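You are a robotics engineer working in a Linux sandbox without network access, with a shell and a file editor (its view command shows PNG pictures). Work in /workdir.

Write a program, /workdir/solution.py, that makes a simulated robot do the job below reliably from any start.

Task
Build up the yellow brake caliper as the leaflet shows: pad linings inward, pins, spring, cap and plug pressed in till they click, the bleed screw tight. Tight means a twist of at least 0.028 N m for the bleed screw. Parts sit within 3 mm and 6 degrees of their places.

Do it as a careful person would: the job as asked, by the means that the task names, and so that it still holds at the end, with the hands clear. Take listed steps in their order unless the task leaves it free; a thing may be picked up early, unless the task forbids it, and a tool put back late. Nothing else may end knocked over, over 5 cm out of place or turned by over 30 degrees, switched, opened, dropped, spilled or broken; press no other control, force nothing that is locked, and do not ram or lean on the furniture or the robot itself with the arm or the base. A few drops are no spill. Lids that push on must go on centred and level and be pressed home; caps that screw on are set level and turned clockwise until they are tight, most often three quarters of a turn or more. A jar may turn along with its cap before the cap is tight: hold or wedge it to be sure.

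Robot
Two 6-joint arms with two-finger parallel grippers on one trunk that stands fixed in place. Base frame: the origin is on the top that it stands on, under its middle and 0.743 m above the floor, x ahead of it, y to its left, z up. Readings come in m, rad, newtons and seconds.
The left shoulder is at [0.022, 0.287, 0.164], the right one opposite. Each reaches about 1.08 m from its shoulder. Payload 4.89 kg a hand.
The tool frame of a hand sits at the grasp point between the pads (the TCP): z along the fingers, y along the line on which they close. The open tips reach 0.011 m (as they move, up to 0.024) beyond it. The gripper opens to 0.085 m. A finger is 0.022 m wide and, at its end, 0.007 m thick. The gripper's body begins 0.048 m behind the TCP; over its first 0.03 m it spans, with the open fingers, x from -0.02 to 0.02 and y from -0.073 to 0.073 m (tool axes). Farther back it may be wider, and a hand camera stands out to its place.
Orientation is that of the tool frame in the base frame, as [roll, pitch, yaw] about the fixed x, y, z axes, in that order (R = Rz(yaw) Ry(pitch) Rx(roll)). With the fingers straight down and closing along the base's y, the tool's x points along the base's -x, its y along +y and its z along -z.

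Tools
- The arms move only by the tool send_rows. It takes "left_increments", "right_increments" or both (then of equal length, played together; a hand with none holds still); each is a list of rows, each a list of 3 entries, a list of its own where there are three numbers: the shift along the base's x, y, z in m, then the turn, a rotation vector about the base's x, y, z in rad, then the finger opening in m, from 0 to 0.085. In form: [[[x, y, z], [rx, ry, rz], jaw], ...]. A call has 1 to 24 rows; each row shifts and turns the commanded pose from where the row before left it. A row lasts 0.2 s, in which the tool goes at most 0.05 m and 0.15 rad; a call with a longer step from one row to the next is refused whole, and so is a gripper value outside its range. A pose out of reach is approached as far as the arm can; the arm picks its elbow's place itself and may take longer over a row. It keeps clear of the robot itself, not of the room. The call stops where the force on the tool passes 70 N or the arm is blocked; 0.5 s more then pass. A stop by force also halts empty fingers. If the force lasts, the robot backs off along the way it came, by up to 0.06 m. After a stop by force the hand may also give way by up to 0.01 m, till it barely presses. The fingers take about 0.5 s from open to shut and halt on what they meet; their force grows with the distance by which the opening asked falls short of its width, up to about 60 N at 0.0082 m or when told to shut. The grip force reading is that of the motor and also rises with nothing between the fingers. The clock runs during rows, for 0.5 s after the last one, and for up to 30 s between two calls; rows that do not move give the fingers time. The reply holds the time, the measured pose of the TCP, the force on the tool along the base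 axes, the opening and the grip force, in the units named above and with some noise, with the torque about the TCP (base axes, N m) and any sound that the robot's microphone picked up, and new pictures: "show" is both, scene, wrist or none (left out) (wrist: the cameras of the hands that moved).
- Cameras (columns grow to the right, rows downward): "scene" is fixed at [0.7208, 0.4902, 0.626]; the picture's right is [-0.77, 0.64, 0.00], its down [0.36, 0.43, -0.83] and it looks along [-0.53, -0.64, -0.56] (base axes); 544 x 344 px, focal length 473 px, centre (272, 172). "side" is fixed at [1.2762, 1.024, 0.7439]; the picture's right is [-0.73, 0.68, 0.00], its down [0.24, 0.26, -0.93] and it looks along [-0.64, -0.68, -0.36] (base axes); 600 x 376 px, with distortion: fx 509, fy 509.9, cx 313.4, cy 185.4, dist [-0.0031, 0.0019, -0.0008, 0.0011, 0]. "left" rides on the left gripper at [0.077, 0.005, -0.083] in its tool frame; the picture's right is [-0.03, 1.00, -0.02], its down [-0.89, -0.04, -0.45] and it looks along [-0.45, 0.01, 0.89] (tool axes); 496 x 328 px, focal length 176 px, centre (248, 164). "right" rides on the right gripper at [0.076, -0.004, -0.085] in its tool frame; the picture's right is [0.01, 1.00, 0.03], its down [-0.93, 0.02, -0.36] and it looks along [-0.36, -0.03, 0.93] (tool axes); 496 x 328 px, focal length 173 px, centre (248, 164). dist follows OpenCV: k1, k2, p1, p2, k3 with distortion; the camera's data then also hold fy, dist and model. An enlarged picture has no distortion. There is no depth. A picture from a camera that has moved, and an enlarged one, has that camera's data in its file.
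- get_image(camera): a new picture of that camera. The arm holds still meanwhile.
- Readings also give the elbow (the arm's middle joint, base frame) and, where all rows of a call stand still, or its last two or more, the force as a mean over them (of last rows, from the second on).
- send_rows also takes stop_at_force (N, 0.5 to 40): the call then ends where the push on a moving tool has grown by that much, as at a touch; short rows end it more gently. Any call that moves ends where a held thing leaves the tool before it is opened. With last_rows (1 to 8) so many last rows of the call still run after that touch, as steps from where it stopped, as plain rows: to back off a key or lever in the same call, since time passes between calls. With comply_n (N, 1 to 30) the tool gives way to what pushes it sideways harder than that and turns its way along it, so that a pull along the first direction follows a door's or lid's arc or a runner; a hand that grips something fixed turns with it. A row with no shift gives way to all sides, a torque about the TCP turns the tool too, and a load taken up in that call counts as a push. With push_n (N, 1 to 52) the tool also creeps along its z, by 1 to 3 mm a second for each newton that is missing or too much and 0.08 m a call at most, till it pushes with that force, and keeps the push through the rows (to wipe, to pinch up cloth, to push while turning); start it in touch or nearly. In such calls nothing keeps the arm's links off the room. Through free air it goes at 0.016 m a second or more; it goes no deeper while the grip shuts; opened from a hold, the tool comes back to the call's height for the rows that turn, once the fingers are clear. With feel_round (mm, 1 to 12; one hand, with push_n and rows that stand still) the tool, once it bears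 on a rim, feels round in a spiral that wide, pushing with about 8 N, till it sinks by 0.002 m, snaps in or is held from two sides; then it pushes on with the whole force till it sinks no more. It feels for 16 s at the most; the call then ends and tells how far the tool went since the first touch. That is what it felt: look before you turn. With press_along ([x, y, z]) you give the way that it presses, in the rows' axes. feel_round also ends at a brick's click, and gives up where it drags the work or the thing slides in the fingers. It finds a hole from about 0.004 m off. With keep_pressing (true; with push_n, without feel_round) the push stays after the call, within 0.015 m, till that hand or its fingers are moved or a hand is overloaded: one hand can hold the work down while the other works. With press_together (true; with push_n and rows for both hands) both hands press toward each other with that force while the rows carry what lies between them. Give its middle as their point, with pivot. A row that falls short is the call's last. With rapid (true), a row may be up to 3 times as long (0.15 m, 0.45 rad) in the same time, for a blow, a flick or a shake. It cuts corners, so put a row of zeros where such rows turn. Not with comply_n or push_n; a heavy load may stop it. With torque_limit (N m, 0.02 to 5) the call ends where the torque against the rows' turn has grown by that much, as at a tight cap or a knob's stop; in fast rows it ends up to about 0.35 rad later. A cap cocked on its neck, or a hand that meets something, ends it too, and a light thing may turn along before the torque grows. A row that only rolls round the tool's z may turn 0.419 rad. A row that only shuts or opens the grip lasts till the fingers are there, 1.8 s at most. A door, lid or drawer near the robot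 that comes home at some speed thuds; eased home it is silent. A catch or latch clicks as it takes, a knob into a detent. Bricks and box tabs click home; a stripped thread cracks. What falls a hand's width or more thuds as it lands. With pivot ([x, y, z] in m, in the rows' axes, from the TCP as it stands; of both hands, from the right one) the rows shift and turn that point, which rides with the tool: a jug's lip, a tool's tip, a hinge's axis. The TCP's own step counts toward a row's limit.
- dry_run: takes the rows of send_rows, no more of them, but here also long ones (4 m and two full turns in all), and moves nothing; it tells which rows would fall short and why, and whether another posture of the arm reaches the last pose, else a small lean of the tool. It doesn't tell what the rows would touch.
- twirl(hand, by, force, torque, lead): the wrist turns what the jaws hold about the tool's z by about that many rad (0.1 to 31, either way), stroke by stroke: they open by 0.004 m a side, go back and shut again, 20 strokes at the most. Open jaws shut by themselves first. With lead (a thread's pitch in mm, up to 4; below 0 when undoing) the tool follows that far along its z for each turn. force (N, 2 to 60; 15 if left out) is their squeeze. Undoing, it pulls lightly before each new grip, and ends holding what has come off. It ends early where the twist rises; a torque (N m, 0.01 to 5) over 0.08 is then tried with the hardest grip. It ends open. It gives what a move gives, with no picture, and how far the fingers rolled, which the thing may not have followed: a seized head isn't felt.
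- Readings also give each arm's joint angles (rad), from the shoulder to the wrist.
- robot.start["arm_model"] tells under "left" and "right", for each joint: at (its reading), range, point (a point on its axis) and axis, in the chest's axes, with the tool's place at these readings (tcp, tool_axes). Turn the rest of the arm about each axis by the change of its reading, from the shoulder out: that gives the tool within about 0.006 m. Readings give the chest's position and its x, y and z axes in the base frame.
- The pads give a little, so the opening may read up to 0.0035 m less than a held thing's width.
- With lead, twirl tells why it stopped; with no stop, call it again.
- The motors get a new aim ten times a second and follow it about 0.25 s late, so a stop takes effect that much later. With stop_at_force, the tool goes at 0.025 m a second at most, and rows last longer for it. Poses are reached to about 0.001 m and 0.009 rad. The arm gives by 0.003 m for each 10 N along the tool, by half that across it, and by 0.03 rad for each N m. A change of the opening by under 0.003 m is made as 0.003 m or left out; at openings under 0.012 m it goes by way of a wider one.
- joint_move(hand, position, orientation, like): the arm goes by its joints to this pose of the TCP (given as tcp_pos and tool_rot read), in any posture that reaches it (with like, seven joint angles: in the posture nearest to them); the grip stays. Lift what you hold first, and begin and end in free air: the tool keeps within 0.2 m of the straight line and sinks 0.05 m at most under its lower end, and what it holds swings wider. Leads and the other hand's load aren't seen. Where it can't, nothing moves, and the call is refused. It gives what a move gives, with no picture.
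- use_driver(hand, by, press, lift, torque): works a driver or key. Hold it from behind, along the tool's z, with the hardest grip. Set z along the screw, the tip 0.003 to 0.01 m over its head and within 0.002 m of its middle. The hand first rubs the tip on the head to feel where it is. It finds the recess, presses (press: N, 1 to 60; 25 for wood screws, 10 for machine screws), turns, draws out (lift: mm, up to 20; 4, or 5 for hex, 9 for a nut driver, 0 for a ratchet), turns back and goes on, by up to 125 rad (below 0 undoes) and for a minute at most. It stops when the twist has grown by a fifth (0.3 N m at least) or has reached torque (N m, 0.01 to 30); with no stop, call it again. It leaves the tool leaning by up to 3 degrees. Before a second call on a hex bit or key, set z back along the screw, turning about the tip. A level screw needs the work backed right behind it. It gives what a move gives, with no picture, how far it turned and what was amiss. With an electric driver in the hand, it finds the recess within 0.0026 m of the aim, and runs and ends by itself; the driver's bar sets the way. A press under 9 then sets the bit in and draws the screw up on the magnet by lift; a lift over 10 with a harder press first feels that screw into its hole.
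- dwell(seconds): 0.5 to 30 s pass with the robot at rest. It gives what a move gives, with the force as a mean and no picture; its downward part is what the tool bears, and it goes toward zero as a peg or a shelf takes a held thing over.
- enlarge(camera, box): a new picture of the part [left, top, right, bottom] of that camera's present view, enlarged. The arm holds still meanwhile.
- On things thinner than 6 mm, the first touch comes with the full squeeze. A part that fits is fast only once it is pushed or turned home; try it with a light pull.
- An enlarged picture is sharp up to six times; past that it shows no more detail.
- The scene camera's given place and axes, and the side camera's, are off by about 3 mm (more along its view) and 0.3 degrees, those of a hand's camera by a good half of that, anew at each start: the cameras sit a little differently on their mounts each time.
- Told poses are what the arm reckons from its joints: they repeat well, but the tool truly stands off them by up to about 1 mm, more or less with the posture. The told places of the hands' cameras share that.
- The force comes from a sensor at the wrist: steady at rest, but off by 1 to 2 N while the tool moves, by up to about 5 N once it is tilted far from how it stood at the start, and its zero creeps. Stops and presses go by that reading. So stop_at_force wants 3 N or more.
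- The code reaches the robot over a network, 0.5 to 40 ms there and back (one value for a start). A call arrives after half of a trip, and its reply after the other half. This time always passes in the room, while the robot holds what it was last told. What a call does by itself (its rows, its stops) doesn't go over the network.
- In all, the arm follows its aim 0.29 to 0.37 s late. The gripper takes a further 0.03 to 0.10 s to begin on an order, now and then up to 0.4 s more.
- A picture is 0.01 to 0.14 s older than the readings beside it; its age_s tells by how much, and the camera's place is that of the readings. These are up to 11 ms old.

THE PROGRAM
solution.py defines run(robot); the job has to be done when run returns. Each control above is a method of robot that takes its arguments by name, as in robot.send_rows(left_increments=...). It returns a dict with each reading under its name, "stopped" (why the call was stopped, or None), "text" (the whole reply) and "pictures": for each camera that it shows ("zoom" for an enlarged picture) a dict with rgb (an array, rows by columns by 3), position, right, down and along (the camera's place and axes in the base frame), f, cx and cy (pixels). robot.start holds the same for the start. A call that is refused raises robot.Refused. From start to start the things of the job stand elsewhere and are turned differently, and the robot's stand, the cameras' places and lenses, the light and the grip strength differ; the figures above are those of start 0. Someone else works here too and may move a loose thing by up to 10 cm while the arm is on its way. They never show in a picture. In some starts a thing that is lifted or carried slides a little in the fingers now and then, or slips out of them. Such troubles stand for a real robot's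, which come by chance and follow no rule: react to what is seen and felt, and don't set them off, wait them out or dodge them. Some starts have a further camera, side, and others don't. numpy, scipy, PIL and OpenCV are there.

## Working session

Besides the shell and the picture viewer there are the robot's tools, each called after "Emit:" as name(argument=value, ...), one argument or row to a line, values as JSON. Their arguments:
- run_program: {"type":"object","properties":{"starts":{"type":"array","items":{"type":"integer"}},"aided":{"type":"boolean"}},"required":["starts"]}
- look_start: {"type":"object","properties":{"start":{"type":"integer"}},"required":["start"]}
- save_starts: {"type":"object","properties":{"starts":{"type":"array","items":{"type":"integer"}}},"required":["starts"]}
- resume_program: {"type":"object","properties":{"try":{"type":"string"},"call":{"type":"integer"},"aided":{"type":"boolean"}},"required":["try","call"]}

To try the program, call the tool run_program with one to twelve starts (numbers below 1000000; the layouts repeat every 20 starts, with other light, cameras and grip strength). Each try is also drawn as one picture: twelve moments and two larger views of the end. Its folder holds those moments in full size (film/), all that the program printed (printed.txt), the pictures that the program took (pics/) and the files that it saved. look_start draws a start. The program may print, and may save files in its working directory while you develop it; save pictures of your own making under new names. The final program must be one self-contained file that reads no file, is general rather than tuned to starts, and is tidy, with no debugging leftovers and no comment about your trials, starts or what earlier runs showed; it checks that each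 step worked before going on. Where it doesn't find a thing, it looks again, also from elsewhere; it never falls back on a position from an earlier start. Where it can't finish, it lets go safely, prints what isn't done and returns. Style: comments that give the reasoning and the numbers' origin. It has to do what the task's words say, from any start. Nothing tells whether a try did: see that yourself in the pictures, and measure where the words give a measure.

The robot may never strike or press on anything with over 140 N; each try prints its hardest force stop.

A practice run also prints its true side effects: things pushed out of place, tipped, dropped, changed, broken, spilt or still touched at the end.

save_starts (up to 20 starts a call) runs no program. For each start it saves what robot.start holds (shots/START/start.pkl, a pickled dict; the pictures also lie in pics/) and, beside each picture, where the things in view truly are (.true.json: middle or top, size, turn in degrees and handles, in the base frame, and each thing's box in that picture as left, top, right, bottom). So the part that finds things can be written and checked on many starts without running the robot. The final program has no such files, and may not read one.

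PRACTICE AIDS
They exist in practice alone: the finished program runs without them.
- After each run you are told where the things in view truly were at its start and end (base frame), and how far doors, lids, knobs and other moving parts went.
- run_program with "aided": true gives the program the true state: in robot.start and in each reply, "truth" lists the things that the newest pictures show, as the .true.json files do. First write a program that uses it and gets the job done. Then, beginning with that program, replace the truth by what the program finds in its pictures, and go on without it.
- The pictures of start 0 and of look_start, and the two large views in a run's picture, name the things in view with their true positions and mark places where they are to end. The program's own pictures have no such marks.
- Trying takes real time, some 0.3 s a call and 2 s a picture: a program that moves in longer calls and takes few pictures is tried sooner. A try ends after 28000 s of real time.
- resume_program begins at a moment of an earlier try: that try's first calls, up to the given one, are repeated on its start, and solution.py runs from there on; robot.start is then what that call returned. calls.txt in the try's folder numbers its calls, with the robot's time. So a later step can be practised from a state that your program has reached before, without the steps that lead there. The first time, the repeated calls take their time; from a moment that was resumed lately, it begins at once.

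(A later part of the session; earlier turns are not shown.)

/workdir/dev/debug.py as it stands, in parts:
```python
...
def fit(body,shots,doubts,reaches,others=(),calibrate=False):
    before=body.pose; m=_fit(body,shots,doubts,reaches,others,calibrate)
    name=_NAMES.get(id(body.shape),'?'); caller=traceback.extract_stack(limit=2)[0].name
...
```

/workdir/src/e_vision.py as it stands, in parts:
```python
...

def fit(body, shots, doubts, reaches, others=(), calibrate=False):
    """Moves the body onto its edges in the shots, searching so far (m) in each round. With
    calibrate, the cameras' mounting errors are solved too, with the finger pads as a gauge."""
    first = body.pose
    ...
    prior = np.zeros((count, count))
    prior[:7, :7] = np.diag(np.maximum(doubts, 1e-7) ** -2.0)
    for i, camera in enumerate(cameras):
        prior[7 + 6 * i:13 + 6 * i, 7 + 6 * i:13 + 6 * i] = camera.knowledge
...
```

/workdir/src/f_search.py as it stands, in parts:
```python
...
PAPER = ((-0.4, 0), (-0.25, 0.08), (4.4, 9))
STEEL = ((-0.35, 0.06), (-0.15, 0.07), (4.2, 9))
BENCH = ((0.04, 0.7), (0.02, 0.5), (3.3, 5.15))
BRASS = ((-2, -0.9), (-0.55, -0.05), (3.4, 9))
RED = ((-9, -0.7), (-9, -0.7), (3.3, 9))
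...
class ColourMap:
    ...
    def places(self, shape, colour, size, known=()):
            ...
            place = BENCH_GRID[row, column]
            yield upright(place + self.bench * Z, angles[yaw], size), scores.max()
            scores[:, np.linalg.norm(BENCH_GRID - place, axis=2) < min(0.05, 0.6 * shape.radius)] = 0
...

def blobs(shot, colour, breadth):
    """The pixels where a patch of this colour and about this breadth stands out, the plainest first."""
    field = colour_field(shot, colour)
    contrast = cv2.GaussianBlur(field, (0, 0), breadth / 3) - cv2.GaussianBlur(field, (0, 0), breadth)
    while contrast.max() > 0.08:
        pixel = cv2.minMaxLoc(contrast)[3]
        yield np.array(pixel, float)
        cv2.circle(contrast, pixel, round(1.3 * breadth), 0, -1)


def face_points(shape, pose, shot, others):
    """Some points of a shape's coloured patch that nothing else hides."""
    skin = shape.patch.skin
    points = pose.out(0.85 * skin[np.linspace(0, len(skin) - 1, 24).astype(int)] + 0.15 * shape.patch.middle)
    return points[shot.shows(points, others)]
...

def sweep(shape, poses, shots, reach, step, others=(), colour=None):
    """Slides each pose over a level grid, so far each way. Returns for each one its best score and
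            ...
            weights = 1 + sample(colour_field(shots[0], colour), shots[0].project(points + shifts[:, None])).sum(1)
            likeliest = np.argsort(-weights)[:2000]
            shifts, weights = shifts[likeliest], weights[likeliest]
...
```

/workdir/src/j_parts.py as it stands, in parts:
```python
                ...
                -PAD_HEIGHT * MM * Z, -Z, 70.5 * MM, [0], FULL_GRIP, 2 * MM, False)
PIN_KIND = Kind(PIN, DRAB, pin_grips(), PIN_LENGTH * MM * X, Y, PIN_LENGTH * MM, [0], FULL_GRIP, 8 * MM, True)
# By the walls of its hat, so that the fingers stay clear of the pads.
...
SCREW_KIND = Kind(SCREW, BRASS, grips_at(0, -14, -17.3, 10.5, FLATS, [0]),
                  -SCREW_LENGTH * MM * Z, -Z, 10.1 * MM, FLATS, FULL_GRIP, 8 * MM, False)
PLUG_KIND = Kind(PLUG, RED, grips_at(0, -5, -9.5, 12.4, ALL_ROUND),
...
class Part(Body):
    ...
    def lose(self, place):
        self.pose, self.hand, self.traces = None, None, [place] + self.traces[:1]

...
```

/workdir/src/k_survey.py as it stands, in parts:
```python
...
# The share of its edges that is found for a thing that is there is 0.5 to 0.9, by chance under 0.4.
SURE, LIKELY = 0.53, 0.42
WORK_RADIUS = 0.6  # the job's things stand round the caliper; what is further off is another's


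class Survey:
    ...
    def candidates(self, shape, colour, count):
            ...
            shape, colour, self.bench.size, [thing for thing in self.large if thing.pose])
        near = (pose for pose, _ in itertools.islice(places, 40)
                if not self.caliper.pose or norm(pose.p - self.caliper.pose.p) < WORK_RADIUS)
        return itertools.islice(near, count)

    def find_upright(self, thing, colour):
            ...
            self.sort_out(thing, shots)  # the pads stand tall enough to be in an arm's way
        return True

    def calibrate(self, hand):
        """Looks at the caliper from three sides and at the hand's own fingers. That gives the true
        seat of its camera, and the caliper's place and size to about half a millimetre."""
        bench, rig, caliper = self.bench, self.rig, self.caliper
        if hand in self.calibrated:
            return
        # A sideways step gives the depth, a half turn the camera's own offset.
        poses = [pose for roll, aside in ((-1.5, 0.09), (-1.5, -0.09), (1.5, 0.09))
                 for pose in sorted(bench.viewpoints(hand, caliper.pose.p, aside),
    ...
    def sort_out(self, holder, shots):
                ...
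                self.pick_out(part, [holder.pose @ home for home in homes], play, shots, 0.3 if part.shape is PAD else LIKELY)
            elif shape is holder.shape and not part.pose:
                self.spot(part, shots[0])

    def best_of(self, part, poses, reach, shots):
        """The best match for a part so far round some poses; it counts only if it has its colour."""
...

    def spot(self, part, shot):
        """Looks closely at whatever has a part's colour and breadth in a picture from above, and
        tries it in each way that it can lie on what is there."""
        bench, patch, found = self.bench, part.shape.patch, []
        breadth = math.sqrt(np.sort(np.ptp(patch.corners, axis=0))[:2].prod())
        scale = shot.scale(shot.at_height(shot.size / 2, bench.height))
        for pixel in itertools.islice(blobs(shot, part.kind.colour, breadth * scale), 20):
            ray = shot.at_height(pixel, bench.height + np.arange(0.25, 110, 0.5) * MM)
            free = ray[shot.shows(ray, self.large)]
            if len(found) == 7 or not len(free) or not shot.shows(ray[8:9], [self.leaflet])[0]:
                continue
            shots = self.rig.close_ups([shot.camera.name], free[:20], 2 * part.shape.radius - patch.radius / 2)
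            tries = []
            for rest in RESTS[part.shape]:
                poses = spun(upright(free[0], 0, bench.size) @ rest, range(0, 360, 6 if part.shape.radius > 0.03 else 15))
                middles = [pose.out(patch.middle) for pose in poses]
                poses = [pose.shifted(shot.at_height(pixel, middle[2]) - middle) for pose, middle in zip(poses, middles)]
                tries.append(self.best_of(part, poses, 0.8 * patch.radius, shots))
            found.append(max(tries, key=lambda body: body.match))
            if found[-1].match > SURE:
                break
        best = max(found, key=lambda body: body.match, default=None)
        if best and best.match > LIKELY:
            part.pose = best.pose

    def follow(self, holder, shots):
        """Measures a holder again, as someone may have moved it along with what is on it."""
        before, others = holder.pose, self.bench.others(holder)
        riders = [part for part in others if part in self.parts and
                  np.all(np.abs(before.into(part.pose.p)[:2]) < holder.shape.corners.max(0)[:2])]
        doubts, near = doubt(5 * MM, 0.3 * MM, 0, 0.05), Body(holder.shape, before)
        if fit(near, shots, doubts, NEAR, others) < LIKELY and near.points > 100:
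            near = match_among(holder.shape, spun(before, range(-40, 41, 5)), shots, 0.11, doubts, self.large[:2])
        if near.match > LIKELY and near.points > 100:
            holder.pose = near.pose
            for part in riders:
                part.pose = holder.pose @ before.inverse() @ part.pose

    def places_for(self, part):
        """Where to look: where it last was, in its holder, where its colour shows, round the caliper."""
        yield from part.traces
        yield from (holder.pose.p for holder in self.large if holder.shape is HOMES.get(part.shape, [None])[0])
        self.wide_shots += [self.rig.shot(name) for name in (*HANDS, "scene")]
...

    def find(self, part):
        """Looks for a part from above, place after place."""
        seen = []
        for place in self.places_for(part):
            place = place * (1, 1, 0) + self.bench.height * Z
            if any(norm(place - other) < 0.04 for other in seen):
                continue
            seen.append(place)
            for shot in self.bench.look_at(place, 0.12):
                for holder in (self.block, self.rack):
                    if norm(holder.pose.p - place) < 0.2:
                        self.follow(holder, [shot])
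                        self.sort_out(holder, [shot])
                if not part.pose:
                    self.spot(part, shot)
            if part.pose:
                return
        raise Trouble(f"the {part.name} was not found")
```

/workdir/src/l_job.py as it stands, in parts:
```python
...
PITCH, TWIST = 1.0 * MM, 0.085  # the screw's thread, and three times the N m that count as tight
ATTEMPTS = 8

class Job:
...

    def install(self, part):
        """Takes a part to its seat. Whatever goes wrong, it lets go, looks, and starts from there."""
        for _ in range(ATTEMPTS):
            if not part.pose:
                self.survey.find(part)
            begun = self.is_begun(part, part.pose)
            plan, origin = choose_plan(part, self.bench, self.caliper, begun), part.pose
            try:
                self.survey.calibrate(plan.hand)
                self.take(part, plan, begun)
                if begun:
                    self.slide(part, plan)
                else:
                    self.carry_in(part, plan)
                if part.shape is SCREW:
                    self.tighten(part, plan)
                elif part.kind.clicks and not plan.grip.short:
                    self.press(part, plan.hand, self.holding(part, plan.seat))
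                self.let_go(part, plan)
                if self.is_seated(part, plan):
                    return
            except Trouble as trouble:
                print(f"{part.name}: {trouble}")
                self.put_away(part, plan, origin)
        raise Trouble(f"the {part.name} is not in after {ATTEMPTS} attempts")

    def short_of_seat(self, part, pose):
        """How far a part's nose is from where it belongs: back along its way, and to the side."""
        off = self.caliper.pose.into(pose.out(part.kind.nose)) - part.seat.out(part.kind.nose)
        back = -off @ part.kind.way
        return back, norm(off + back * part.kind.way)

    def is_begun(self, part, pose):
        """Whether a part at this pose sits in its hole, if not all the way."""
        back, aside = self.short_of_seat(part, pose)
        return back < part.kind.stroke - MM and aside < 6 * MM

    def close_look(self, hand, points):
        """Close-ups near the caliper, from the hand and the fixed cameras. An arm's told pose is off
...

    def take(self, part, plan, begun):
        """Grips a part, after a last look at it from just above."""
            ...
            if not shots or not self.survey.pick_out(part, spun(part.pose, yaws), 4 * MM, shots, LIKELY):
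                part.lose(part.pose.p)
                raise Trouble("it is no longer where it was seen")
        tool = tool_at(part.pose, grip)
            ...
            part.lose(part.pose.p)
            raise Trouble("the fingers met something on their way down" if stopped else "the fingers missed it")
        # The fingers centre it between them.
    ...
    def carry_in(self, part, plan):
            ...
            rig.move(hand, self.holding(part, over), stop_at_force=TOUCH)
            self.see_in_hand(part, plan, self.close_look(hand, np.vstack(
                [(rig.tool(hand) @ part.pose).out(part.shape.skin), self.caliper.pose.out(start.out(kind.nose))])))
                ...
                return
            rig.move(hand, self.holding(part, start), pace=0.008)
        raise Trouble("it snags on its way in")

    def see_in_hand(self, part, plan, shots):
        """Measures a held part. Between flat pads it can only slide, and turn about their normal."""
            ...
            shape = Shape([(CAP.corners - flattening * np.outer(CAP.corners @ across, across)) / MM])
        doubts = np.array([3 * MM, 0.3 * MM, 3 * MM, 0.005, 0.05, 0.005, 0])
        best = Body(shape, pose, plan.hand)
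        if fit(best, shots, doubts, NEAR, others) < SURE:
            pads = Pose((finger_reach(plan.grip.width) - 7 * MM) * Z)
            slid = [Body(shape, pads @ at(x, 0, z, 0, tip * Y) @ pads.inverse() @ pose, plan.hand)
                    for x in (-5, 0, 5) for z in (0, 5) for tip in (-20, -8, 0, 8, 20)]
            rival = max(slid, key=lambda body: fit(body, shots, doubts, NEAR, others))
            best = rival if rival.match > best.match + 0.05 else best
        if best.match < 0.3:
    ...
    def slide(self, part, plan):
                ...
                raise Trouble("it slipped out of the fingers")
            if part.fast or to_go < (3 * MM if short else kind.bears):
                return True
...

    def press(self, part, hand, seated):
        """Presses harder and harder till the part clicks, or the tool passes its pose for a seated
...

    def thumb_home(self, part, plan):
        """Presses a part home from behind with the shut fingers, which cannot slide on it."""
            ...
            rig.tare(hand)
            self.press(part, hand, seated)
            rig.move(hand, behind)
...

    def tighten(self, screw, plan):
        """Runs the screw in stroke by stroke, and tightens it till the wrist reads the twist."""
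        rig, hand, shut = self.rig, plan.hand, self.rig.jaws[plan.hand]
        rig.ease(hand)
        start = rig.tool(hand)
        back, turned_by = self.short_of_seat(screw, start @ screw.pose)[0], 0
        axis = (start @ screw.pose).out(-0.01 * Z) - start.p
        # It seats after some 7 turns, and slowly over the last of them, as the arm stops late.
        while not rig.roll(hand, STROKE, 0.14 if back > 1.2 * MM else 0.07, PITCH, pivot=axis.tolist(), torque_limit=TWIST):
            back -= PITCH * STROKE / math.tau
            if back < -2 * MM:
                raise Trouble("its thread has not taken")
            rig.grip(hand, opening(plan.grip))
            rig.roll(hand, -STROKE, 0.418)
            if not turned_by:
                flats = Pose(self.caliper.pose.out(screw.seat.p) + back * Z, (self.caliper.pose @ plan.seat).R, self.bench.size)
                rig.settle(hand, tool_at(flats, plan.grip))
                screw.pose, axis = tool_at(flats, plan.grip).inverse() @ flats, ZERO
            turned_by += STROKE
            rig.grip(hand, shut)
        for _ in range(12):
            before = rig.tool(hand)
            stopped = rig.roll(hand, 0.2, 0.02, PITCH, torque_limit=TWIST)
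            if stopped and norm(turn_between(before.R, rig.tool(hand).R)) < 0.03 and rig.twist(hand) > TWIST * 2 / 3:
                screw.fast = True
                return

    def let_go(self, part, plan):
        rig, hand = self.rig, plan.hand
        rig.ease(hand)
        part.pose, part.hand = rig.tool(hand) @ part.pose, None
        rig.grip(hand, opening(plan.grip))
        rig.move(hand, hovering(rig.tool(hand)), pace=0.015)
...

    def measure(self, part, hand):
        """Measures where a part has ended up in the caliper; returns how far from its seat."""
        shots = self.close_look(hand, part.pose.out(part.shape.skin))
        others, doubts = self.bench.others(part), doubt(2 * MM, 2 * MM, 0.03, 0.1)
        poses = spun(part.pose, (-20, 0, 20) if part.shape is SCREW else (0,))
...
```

View /workdir/v/m.png

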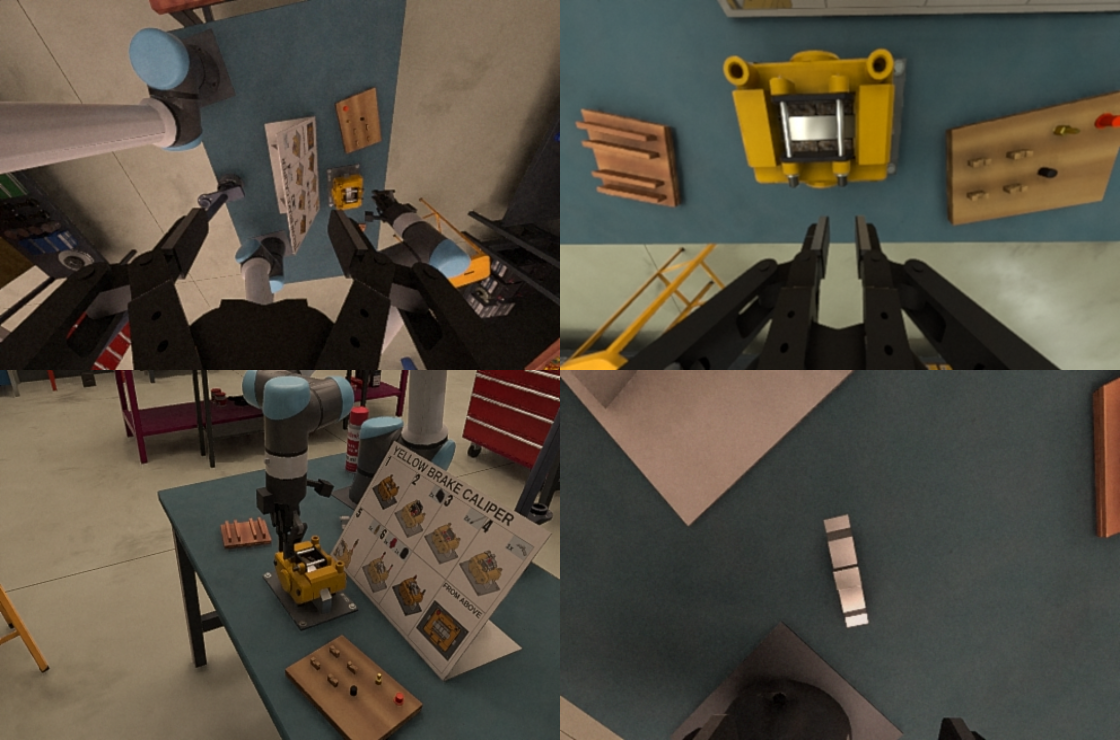

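```bash
cd /workdir && cat > dev/ed.py <<'E'
def sub(p,a,b,n=1):
    p='/workdir/'+(p if '/' in p else 'src/'+p); s=open(p).read(); assert s.count(a)>=1,(p,a[:60]); open(p,'w').write(s.replace(a,b) if n==0 else s.replace(a,b,n))
def between(p,a,b,new):
    p='/workdir/'+(p if '/' in p else 'src/'+p); s=open(p).read(); i=s.index(a); j=s.index(b,i) if b else len(s); open(p,'w').write(s[:i]+new+s[j:])
E
cd dev; python - <<'E'
from ed import *
sub('e_vision.py','''def fit(body, shots, doubts, reaches, others=(), calibrate=False):
    """Moves the body onto its edges in the shots, searching so far (m) in each round. With
    calibrate,''','''def fit(body, shots, doubts, reaches, others=(), calibrate=False, hinge=None):
    """Moves the body onto its edges in the shots, searching so far (m) in each round. The doubts
    hold at the origin and along the axes of hinge, where something holds the body there. With
    calibrate,''')
sub('e_vision.py','''    prior[:7, :7] = np.diag(np.maximum(doubts, 1e-7) ** -2.0)
''','''    motion = np.eye(7)
    if hinge:
        motion[:3, :3] = motion[3:6, 3:6] = hinge.R.T
        motion[:3, 3:6] = hinge.R.T @ np.cross(np.eye(3), hinge.p - first.p).T
    prior[:7, :7] = motion.T @ np.diag(np.maximum(doubts, 1e-6) ** -2.0) @ motion
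''')
sub('dev/debug.py','calibrate=False):','calibrate=False,hinge=None):'); sub('dev/debug.py','others,calibrate)','others,calibrate,hinge)')
sub('f_search.py','STEEL = ((-0.35, 0.06), (-0.15, 0.07), (4.2, 9))','STEEL = ((-0.45, 0.06), (-0.3, 0.07), (4.2, 9))')
sub('f_search.py','BRASS = ((-2, -0.9), (-0.55, -0.05), (3.4, 9))','BRASS = ((-2.3, -0.45), (-0.6, 0), (3.4, 9))')
between('f_search.py','def blobs','def face_points','''def blobs(shot, colour, breadth):
    """The pixels where a patch of this colour and about this breadth differs from what lies on all
    sides of it, the plainest first. A mere edge bends the picture's values one way only."""
    values = cv2.GaussianBlur(np.log(shot.rgb + 4), (0, 0), breadth / 3)
    (yy, xy), (_, xx) = (np.gradient(slope, axis=(0, 1)) for slope in np.gradient(values, axis=(0, 1)))
    contrast = np.sqrt((xx * yy - xy ** 2).clip(0)).sum(2) * breadth ** 2
    contrast *= cv2.GaussianBlur(colour_field(shot, colour), (0, 0), breadth / 4)
    while contrast.max() > 0.25:
        pixel = cv2.minMaxLoc(contrast)[3]
        yield np.array(pixel, float)
        cv2.circle(contrast, pixel, round(1.3 * breadth), 0, -1)


''')
sub('f_search.py','np.argsort(-weights)[:2000]','np.argsort(-weights)[:400]')
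sub('f_search.py','''def sweep(''','''def plainness(body, shot, colour, others):
    """How surely (0..1) a matched body is the real thing: its edges are found, it is not mostly
    hidden, and its colour ends at its outline."""
    shown = len(outline(body, shot, others)[0]) / max(len(outline(body, shot)[0]), 1)
    rim = cv2.convexHull(shot.project(body.pose.out(body.shape.corners)).astype(np.float32))[:, 0]
    rim = np.vstack([np.linspace(a, b, 1 + int(norm(b - a))) for a, b in zip(rim, np.roll(rim, 1, 0))])
    beyond = rim + unit(rim - rim.mean(0)) * 0.3 * body.shape.radius * shot.scale(body.pose.p)
    spill = sample(colour_field(shot, colour), beyond).mean()
    return body.match * min(1, shown / 0.7) * (1 - 0.3 * spill)


def sweep(''')
between('k_survey.py','    def spot','    def follow','''    def spot(self, part, shot):
        """Looks closely at whatever has a part's colour and breadth in a picture from above, and
        tries it in each way that it can lie on what is there. Returns the best match."""
        bench, patch, colour = self.bench, part.shape.patch, part.kind.colour
        others, best, looks = bench.others(part), Body(part.shape, None), 0
        breadth = math.sqrt(np.sort(np.ptp(patch.corners, axis=0))[:2].prod())
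        scale = shot.scale(shot.at_height(shot.size / 2, bench.height))
        for pixel in itertools.islice(blobs(shot, colour, breadth * scale), 30):
            ray = shot.at_height(pixel, bench.height + np.arange(0.25, 110, 0.5) * MM)
            free = ray[shot.shows(ray, self.large)]
            if not len(free) or not shot.shows(ray[8:9], [self.leaflet])[0] or not self.is_near(free[0]):
                continue
            for close in self.rig.close_ups([shot.camera.name], free[:20], 2 * part.shape.radius):
                for rest in RESTS[part.shape]:
                    poses = spun(upright(free[0], 0, bench.size) @ rest, range(0, 360, 6 if part.shape.radius > 0.03 else 15))
                    middles = [pose.out(patch.middle) for pose in poses]
                    poses = [pose.shifted(shot.at_height(pixel, middle[2]) - middle) for pose, middle in zip(poses, middles)]
                    body = self.best_of(part, poses, patch.radius, [close])
                    if body.match > best.match:
                        doubted = sum(norm(body.pose.p - place) < 0.02 for place in part.traces[1:])
                        body.match = plainness(body, close, colour, others) * 0.85 ** doubted
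                    best = max(best, body, key=lambda body: body.match)
            looks += 1
            if best.match > SURE or looks == 8:
                break
        return best

    def in_hole(self, part, shots):
        """The best match for a part that sits in the caliper, anywhere along its way in."""
        backs = np.arange(0, part.kind.stroke, 5 * MM)
        return self.settled(part, [self.caliper.pose @ before_seat(part.kind, part.seat, back) for back in backs], shots)

    def settled(self, part, poses, shots):
        """Fits a part that sits in its hole, from several first poses; the first is the likeliest.
        The hole holds it sideways but lets it tilt: a pin that is half out droops by some 4 degrees."""
        kind, caliper = part.kind, self.caliper.pose
        mouth = Pose(caliper.out(part.seat.out(kind.nose) - (kind.stroke - 6 * MM) * kind.way), caliper.R)
        play = 2 * MM if part.shape in (PAD, SPRING) else 0.3 * MM
        doubts = np.array([*np.maximum(play, 3 * MM * np.abs(kind.way)), 0.04, 0.04, 0.1 if part.shape is SCREW else 0.02, 0])
        turns = {PIN: [ZERO, 4 * X], SCREW: [ZERO, -20 * Z, 20 * Z]}.get(part.shape, [ZERO])
        bodies = [Body(part.shape, mouth @ at(0, 0, 0, 0, by) @ mouth.inverse() @ pose) for pose in poses for by in turns]
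        for body in bodies:
            fit(body, shots, doubts, NEAR, self.bench.others(part), hinge=mouth)
        return max(bodies, key=lambda body: body.match + 0.04 * (body in bodies[:len(turns)]))

''')
sub('k_survey.py','''            elif shape is holder.shape and not part.pose:
                self.spot(part, shots[0])
''','''            elif shape is holder.shape and not part.pose:
                body = self.spot(part, shots[0])
                part.pose = body.pose if body.match > SURE else None
''')
sub('k_survey.py','''        near = (pose for pose, _ in itertools.islice(places, 40)
                if not self.caliper.pose or norm(pose.p - self.caliper.pose.p) < WORK_RADIUS)
        return itertools.islice(near, count)
''','''        return itertools.islice((pose for pose in itertools.islice(places, 40) if self.is_near(pose.p)), count)

    def is_near(self, place):
        return not self.caliper.pose or norm(place - self.caliper.pose.p) < WORK_RADIUS
''')
sub('f_search.py','angles[yaw], size), scores.max()','angles[yaw], size)')
between('k_survey.py','    def find(self',None,'''    def find(self, part):
        """Looks for a part from above, place after place, till it is sure or has looked everywhere."""
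        seen, found = [], [Body(part.shape, None)]
        for place in self.places_for(part):
            place = place * (1, 1, 0) + self.bench.height * Z
            if any(norm(place - other) < 0.04 for other in seen):
                continue
            seen.append(place)
            for shot in self.bench.look_at(place, 0.12):
                for holder in (self.block, self.rack):
                    if norm(holder.pose.p - place) < 0.2:
                        self.follow(holder, [shot])
                        self.sort_out(holder, [shot])
                if part.pose:
                    return
                if part.traces and norm(self.caliper.pose.p - place) < 0.12:
                    seated = (self.caliper.pose @ part.seat).out(part.shape.skin)
                    found.append(self.in_hole(part, self.close_look(shot.camera.name, seated, part.kind.stroke)))
                if found[-1].match < SURE:
                    found.append(self.spot(part, shot))
            if found[-1].match > SURE:
                break
        best = max(found, key=lambda body: body.match)
        if best.match < 0.35:
            raise Trouble("it was not found")
        part.pose = best.pose

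    def close_look(self, hand, points, margin=0.025):
        """Close-ups near the caliper, from the hand and the fixed cameras. An arm's told pose is off
        by up to 1 mm, so the caliper is measured anew by its camera, and the others are tied to that."""
        caliper, fixed = self.caliper, [name for name in self.rig.cameras if name not in HANDS]
        covers = [thing for thing in self.bench.things if thing.pose and thing is not caliper]
        shots = self.rig.close_ups([hand], points, max(margin, 0.025))
        if hand in self.calibrated:
            fit(caliper, shots, doubt(0.7 * MM, 0.1 * MM, 0, 0.001), FINE, covers)
        for shot in self.rig.close_ups(fixed, points, max(margin, 0.025), [self.leaflet]):
            gauge = Body(CALIPER, caliper.pose)
            if fit(gauge, [shot], doubt(1.5 * MM, 1.5 * MM), NEAR[1:], covers) > LIKELY:
                shot.told = shot.told.shifted(caliper.pose.p - gauge.pose.p)
                shots.append(shot)
        return shots


''')
sub('j_parts.py','[place] + self.traces[:1]','[place] + self.traces')
sub('k_survey.py','yield from part.traces\n','yield from part.traces[:2]\n')
sub('j_parts.py','Y, PIN_LENGTH * MM, [0], FULL_GRIP, 8 * MM, True)','Y, PIN_LENGTH * MM, [0], FULL_GRIP, 42 * MM, True)')
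sub('j_parts.py','FLATS, FULL_GRIP, 8 * MM, False)','FLATS, 5 * MM, 8 * MM, False)')
p='l_job.py'
between(p,'    def close_look','    def take','')
sub(p,'self.close_look(','self.survey.close_look(',0)
between(p,'    def install','    def short_of_seat','''    def install(self, part):
        """Takes a part to its seat. Whatever goes wrong, it lets go, looks, and starts from there."""
        for _ in range(ATTEMPTS):
            try:
                if not part.pose:
                    self.survey.find(part)
                if self.attempt(part):
                    return
            except Trouble as trouble:
                print(f"{part.name}: {trouble}")
                if part.pose:
                    part.lose(part.pose.p)
        raise Trouble(f"the {part.name} is not in after {ATTEMPTS} attempts")

    def attempt(self, part):
        """One grip on a part, from taking it to letting go. Returns whether it is in."""
        begun, origin = self.is_begun(part, part.pose), part.pose
        plan = choose_plan(part, self.bench, self.caliper, begun)
        self.survey.calibrate(plan.hand)
        self.take(part, plan, begun)
        try:
            if begun:
                self.straighten(part, plan)
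            if not (self.slide(part, plan) if begun else self.carry_in(part, plan)):
                raise Trouble("it snags on its way in")
            if part.shape is SCREW:
                self.tighten(part, plan)
            elif part.kind.clicks:
                furthest = before_seat(part.kind, plan.seat, plan.grip.short or -2.5 * MM)
                self.press(part, plan.hand, self.holding(part, furthest))
        except Trouble:
            self.put_away(part, plan, origin)
            raise
        self.let_go(part, plan)
        return self.is_seated(part, plan)

''')
sub(p,'''            part.lose(part.pose.p)
            raise Trouble("the fingers met''','''            raise Trouble("the fingers met''')
sub(p,'''                part.lose(part.pose.p)
                raise Trouble("it is no longer''','''                raise Trouble("it is no longer''')
sub(p,'''                return
            rig.move(hand, self.holding(part, start), pace=0.008)
        raise Trouble("it snags on its way in")
''','''                return True
            rig.move(hand, self.holding(part, start), pace=0.008)
        return False

    def straighten(self, part, plan):
        """Lines up a part that has tilted in its hole."""
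        back = self.short_of_seat(part, self.rig.tool(plan.hand) @ part.pose)[0]
        if back > part.kind.bears:
            self.rig.settle(plan.hand, self.holding(part, before_seat(part.kind, plan.seat, back)))
''')
sub(p,'''        doubts = np.array([3 * MM, 0.3 * MM, 3 * MM, 0.005, 0.05, 0.005, 0])
        best = Body(shape, pose, plan.hand)
        if fit(best, shots, doubts, NEAR, others) < SURE:
            pads = Pose((finger_reach(plan.grip.width) - 7 * MM) * Z)
''','''        doubts = np.array([3 * MM, 0.3 * MM, 3 * MM, 0.005, 0.05, 0.005, 0])
        best, pads = Body(shape, pose, plan.hand), Pose((finger_reach(plan.grip.width) - 7 * MM) * Z)
        if fit(best, shots, doubts, NEAR, others, hinge=pads) < SURE:
''')
sub(p,'key=lambda body: fit(body, shots, doubts, NEAR, others))\n            best = rival','key=lambda body: fit(body, shots, doubts, NEAR, others, hinge=pads))\n            best = rival')
sub(p,'if part.fast or to_go < (3 * MM if short else kind.bears):','if part.fast or to_go < max(2 * MM, kind.bears - short):')
between(p,'    def press','    def thumb_home','''    def press(self, part, hand, furthest):
        """Presses harder and harder till the part clicks, or the tool has got as far as it may. The
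        arm bends aside under load, so it gives way sideways to keep the push straight."""
        rig, way, clicks = self.rig, self.caliper.pose.R @ part.kind.way, self.rig.clicks
        for step in range(40):
            load, to_go = rig.load(hand), (furthest.p - rig.tool(hand).p) @ way
            if part.fast or -load @ way > FIRMEST or to_go < 0:
                break
            if step == 0 and to_go > 10 * MM:
                rig.shift(hand, (to_go - 2 * MM) * way, stop_at_force=35)
            else:
                rig.shift(hand, 2.5 * MM * way + GIVE / 3 * (load - (load @ way) * way))
            part.fast = rig.clicks > clicks
        rig.ease(hand)

''')
sub(p,'self.press(part, hand, seated)','self.press(part, hand, seated.shifted(3 * MM * way))')
between(p,'    def tighten','    def let_go','''    def tighten(self, screw, plan):
        """Runs the screw in stroke by stroke, and tightens it till the wrist reads the twist."""
        rig, hand, shut = self.rig, plan.hand, self.rig.jaws[plan.hand]
        rig.ease(hand)
        start = rig.tool(hand)
        back = self.short_of_seat(screw, start @ screw.pose)[0]
        axis = (start @ screw.pose).out(-0.02 * Z) - start.p
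        # It seats after some 7 turns; the last of them is made slowly, as the arm stops late.
        while not rig.roll(hand, STROKE, 0.14 if back > 1.2 * MM else 0.07, PITCH, pivot=axis.tolist(), torque_limit=TWIST):
            back -= PITCH * STROKE / math.tau
            if back < -2 * MM:
                raise Trouble("its thread has not taken")
            rig.grip(hand, opening(plan.grip))
            rig.roll(hand, -STROKE, 0.418)
            pose = self.caliper.pose @ before_seat(screw.kind, plan.seat, max(back, 0))
            screw.pose, axis = tool_at(pose, plan.grip).inverse() @ pose, ZERO
            rig.settle(hand, tool_at(pose, plan.grip), within=MM)
            rig.grip(hand, shut)
            if not self.holds(screw, plan):
                raise Trouble("the fingers lost its hexagon")
        for _ in range(12):
            before = rig.tool(hand)
            if rig.roll(hand, 0.2, 0.02, torque_limit=TWIST) and norm(turn_between(before.R, rig.tool(hand).R)) < 0.03:
                break
        # A stop lets the twist fall off again, so it is built up by tiny steps and read at rest.
        for _ in range(10):
            rig.roll(hand, 0.005, 0.005)
            screw.fast = rig.twist(hand) > TWIST
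            if screw.fast:
                break

''')
between(p,'    def measure','    def is_seated','''    def measure(self, part, hand):
        """Measures where a part has ended up in the caliper; returns how far from its seat."""
        shots = self.survey.close_look(hand, part.pose.out(part.shape.skin))
        way = self.caliper.pose.R @ part.kind.way
        best = self.survey.settled(part, [part.pose.shifted(-back * MM * way) for back in (0, 4, 8)], shots)
        if best.match < 0.3:
            raise Trouble("it does not show where it was let go")
        part.pose = best.pose
        return norm(self.caliper.pose.into(part.pose.out(part.shape.middle)) - part.seat.out(part.shape.middle))

''')
sub(p,'off < part.kind.bears + 3 * MM:','off < 12 * MM:')
sub(p,'ATTEMPTS = 8','ATTEMPTS = 10')
E
cat > t10.py <<'E'
from lib import *
import time
class R:
    def close_ups(s,*a): return [s.sh]
def go(L,n,o,kind,T,name):
    sh=L.shot(n); sv=Survey.__new__(Survey); sv.rig=R(); sv.rig.sh=sh; sv.bench=Bench(None); sv.large=[x for x in o if x.shape in(CALIPER,BLOCK,RACK,LEAFLET)]; sv.bench.things=sv.large
    sv.caliper=[x for x in o if x.shape is CALIPER][0]; sv.bench.height=sv.caliper.pose.p[2]; sv.bench.size=sv.caliper.pose.s; sv.leaflet=[x for x in o if x.shape is LEAFLET][0]
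    b=sv.spot(Part('c',kind,None),sh); c=b.pose.out(b.shape.middle) if b.pose else ZERO
    return f' | {name[-5:]} {b.match:.2f} {min(norm((c-t["centre"])[:2]) for t in T if t["name"]==name)*1000:.0f}mm {b.pose.lean/DEG if b.pose else -1:.0f}'
for s in (40,41,42,44,45,46,47,48,49,50):
    L=Log(f'023_start{s}'); _,T=around(s%20); out=f'{s}'; t=time.time()
    for k,f in enumerate(L.F):
        if f['caller']=='run' and f['shots']:
            b,shots,o=L.fit(k)
            if b.shape is SPRING: out+=go(L,f['shots'][0],o+[b],SPRING_KIND,T,'pad spring')+' NEG'+''.join(go(L,f['shots'][0],o+[b],K,T,n) for K,n in((PIN_KIND,'pad pin'),(SCREW_KIND,'bleed screw'),(CAP_KIND,'dust cap')))
            if b.shape is BLOCK: out+=go(L,f['shots'][0],o+[b],CAP_KIND,T,'dust cap')+' NEG'+go(L,f['shots'][0],o+[b],SPRING_KIND,T,'pad spring')+' POS'
    print(out,round(time.time()-t))
E
python t10.py
```

```text
40 | t cap 0.96 1mm 0 NEG | pring 0.31 382mm 90 POS | pring 0.84 0mm 0 NEG | d pin 0.63 325mm 2 | screw 0.55 406mm 90 | t cap 0.52 438mm 0 18
41 | t cap 1.00 1mm 0 NEG | pring 0.46 528mm 90 POS | pring 0.87 0mm 0 NEG | d pin 0.42 410mm 2 | screw 0.33 557mm 90 | t cap 0.25 506mm 90 18
42 | t cap 1.00 1mm 0 NEG | pring 0.41 374mm 90 POS | pring 0.91 0mm 0 NEG | d pin 0.28 359mm 2 | screw 0.30 316mm 90 | t cap 0.60 358mm 90 19
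44 | t cap 0.81 1mm 0 NEG | pring 0.61 295mm 90 POS | pring 0.80 1mm 0 NEG | d pin 0.47 434mm 2 | screw 0.26 544mm 90 | t cap 0.52 523mm 90 15
45 | t cap 0.85 1mm 0 NEG | pring 0.24 517mm 0 POS | pring 0.89 0mm 0 NEG | d pin 0.47 487mm 2 | screw 0.27 538mm 90 | t cap 0.55 618mm 90 16
46 | t cap 1.00 0mm 0 NEG | pring 0.42 358mm 180 POS | pring 0.94 1mm 0 NEG | d pin 0.43 369mm 2 | screw 0.30 529mm 90 | t cap 0.55 525mm 90 17
47 | t cap 1.00 1mm 0 NEG | pring 0.48 359mm 180 POS | pring 0.94 1mm 0 NEG | d pin 0.63 252mm 2 | screw 0.00 279mm -1 | t cap 0.57 465mm 90 16
48 | t cap 1.00 0mm 0 NEG | pring 0.53 577mm 90 POS 6
49 | t cap 1.00 1mm 0 NEG | pring 0.55 486mm 90 POS | pring 0.88 1mm 0 NEG | d pin 0.60 411mm 2 | screw 0.32 539mm 90 | t cap 0.49 528mm 0 9
50 | t cap 1.00 0mm 0 NEG | pring 0.27 489mm 90 POS | pring 0.76 1mm 0 NEG | d pin 0.46 364mm 2 | screw 0.36 473mm 90 | t cap 0.77 467mm 90 18
```

```bash
cd /workdir/dev; python - <<'E'
from ed import *
between('f_search.py','def plainness','def sweep','''def plainness(body, shot, ground, others):
    """How surely (0..1) a matched body is the real thing: its edges are found, it is not mostly
    hidden, and the colour of what it is meant to lie on shows around it."""
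    shown = len(outline(body, shot, others)[0]) / max(len(outline(body, shot)[0]), 1)
    rim = cv2.convexHull(shot.project(body.pose.out(body.shape.corners)).astype(np.float32))[:, 0]
    margin = 5 * MM * shot.scale(body.pose.p)
    around = np.vstack([np.linspace(a, b, 1 + int(norm(b - a))) + margin * unit(b - a)[::-1] * (-1, 1)
                        for a, b in zip(rim, np.roll(rim, 1, 0))])
    return body.match * min(1, shown / 0.7) * min(1, 0.6 + 0.5 * sample(colour_field(shot, ground), around).mean())


''')
sub('k_survey.py','plainness(body, close, colour, others)','plainness(body, close, BENCH if len(free) == len(ray) else WOOD, others)')
sub('k_survey.py','SURE, LIKELY = 0.53, 0.42\n','SURE, LIKELY = 0.53, 0.42\nPLAIN = 0.62  # the same for the best of the many poses that are tried for a loose part\n')
sub('k_survey.py','if best.match > SURE or looks','if best.match > PLAIN or looks')
sub('k_survey.py','body.pose if body.match > SURE else','body.pose if body.match > PLAIN else')
sub('k_survey.py','if found[-1].match > SURE:','if found[-1].match > PLAIN:')
sub('k_survey.py','if found[-1].match < SURE:','if found[-1].match < PLAIN:')
E
sed -i 's/for s in (40,41,42,44,45,46,47,48,49,50)/for s in (40,44,47,49,50)/' t10.py; python t10.py; python - <<'E'
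import cv2,numpy as np
r=cv2.convexHull(np.float32([[0,0],[1,0],[1,1],[0,1]]))[:,0]; a,b=r[0],np.roll(r,1,0)[0]; print(a,b,(b-a)[::-1]*(-1,1))
E
cd ..; ./mk.sh debug.py
```

```text
40 | t cap 0.96 1mm 0 NEG | pring 0.31 382mm 90 POS | pring 0.79 0mm 0 NEG | d pin 0.50 325mm 2 | screw 0.52 406mm 90 | t cap 0.52 438mm 0 17
44 | t cap 0.81 1mm 0 NEG | pring 0.37 295mm 90 POS | pring 0.80 1mm 0 NEG | d pin 0.35 434mm 2 | screw 0.25 544mm 90 | t cap 0.44 523mm 90 16
47 | t cap 1.00 1mm 0 NEG | pring 0.33 359mm 180 POS | pring 0.94 1mm 0 NEG | d pin 0.40 252mm 2 | screw 0.00 279mm -1 | t cap 0.42 465mm 90 18
49 | t cap 1.00 1mm 0 NEG | pring 0.55 486mm 90 POS | pring 0.88 1mm 0 NEG | d pin 0.41 411mm 2 | screw 0.42 539mm 90 | t cap 0.47 528mm 90 18
50 | t cap 1.00 0mm 0 NEG | pring 0.28 489mm 90 POS | pring 0.74 1mm 0 NEG | d pin 0.36 447mm 2 | screw 0.38 473mm 90 | t cap 0.65 467mm 90 16
[0. 0.] [0. 1.] [-1.  0.]
1954 solution.py
```

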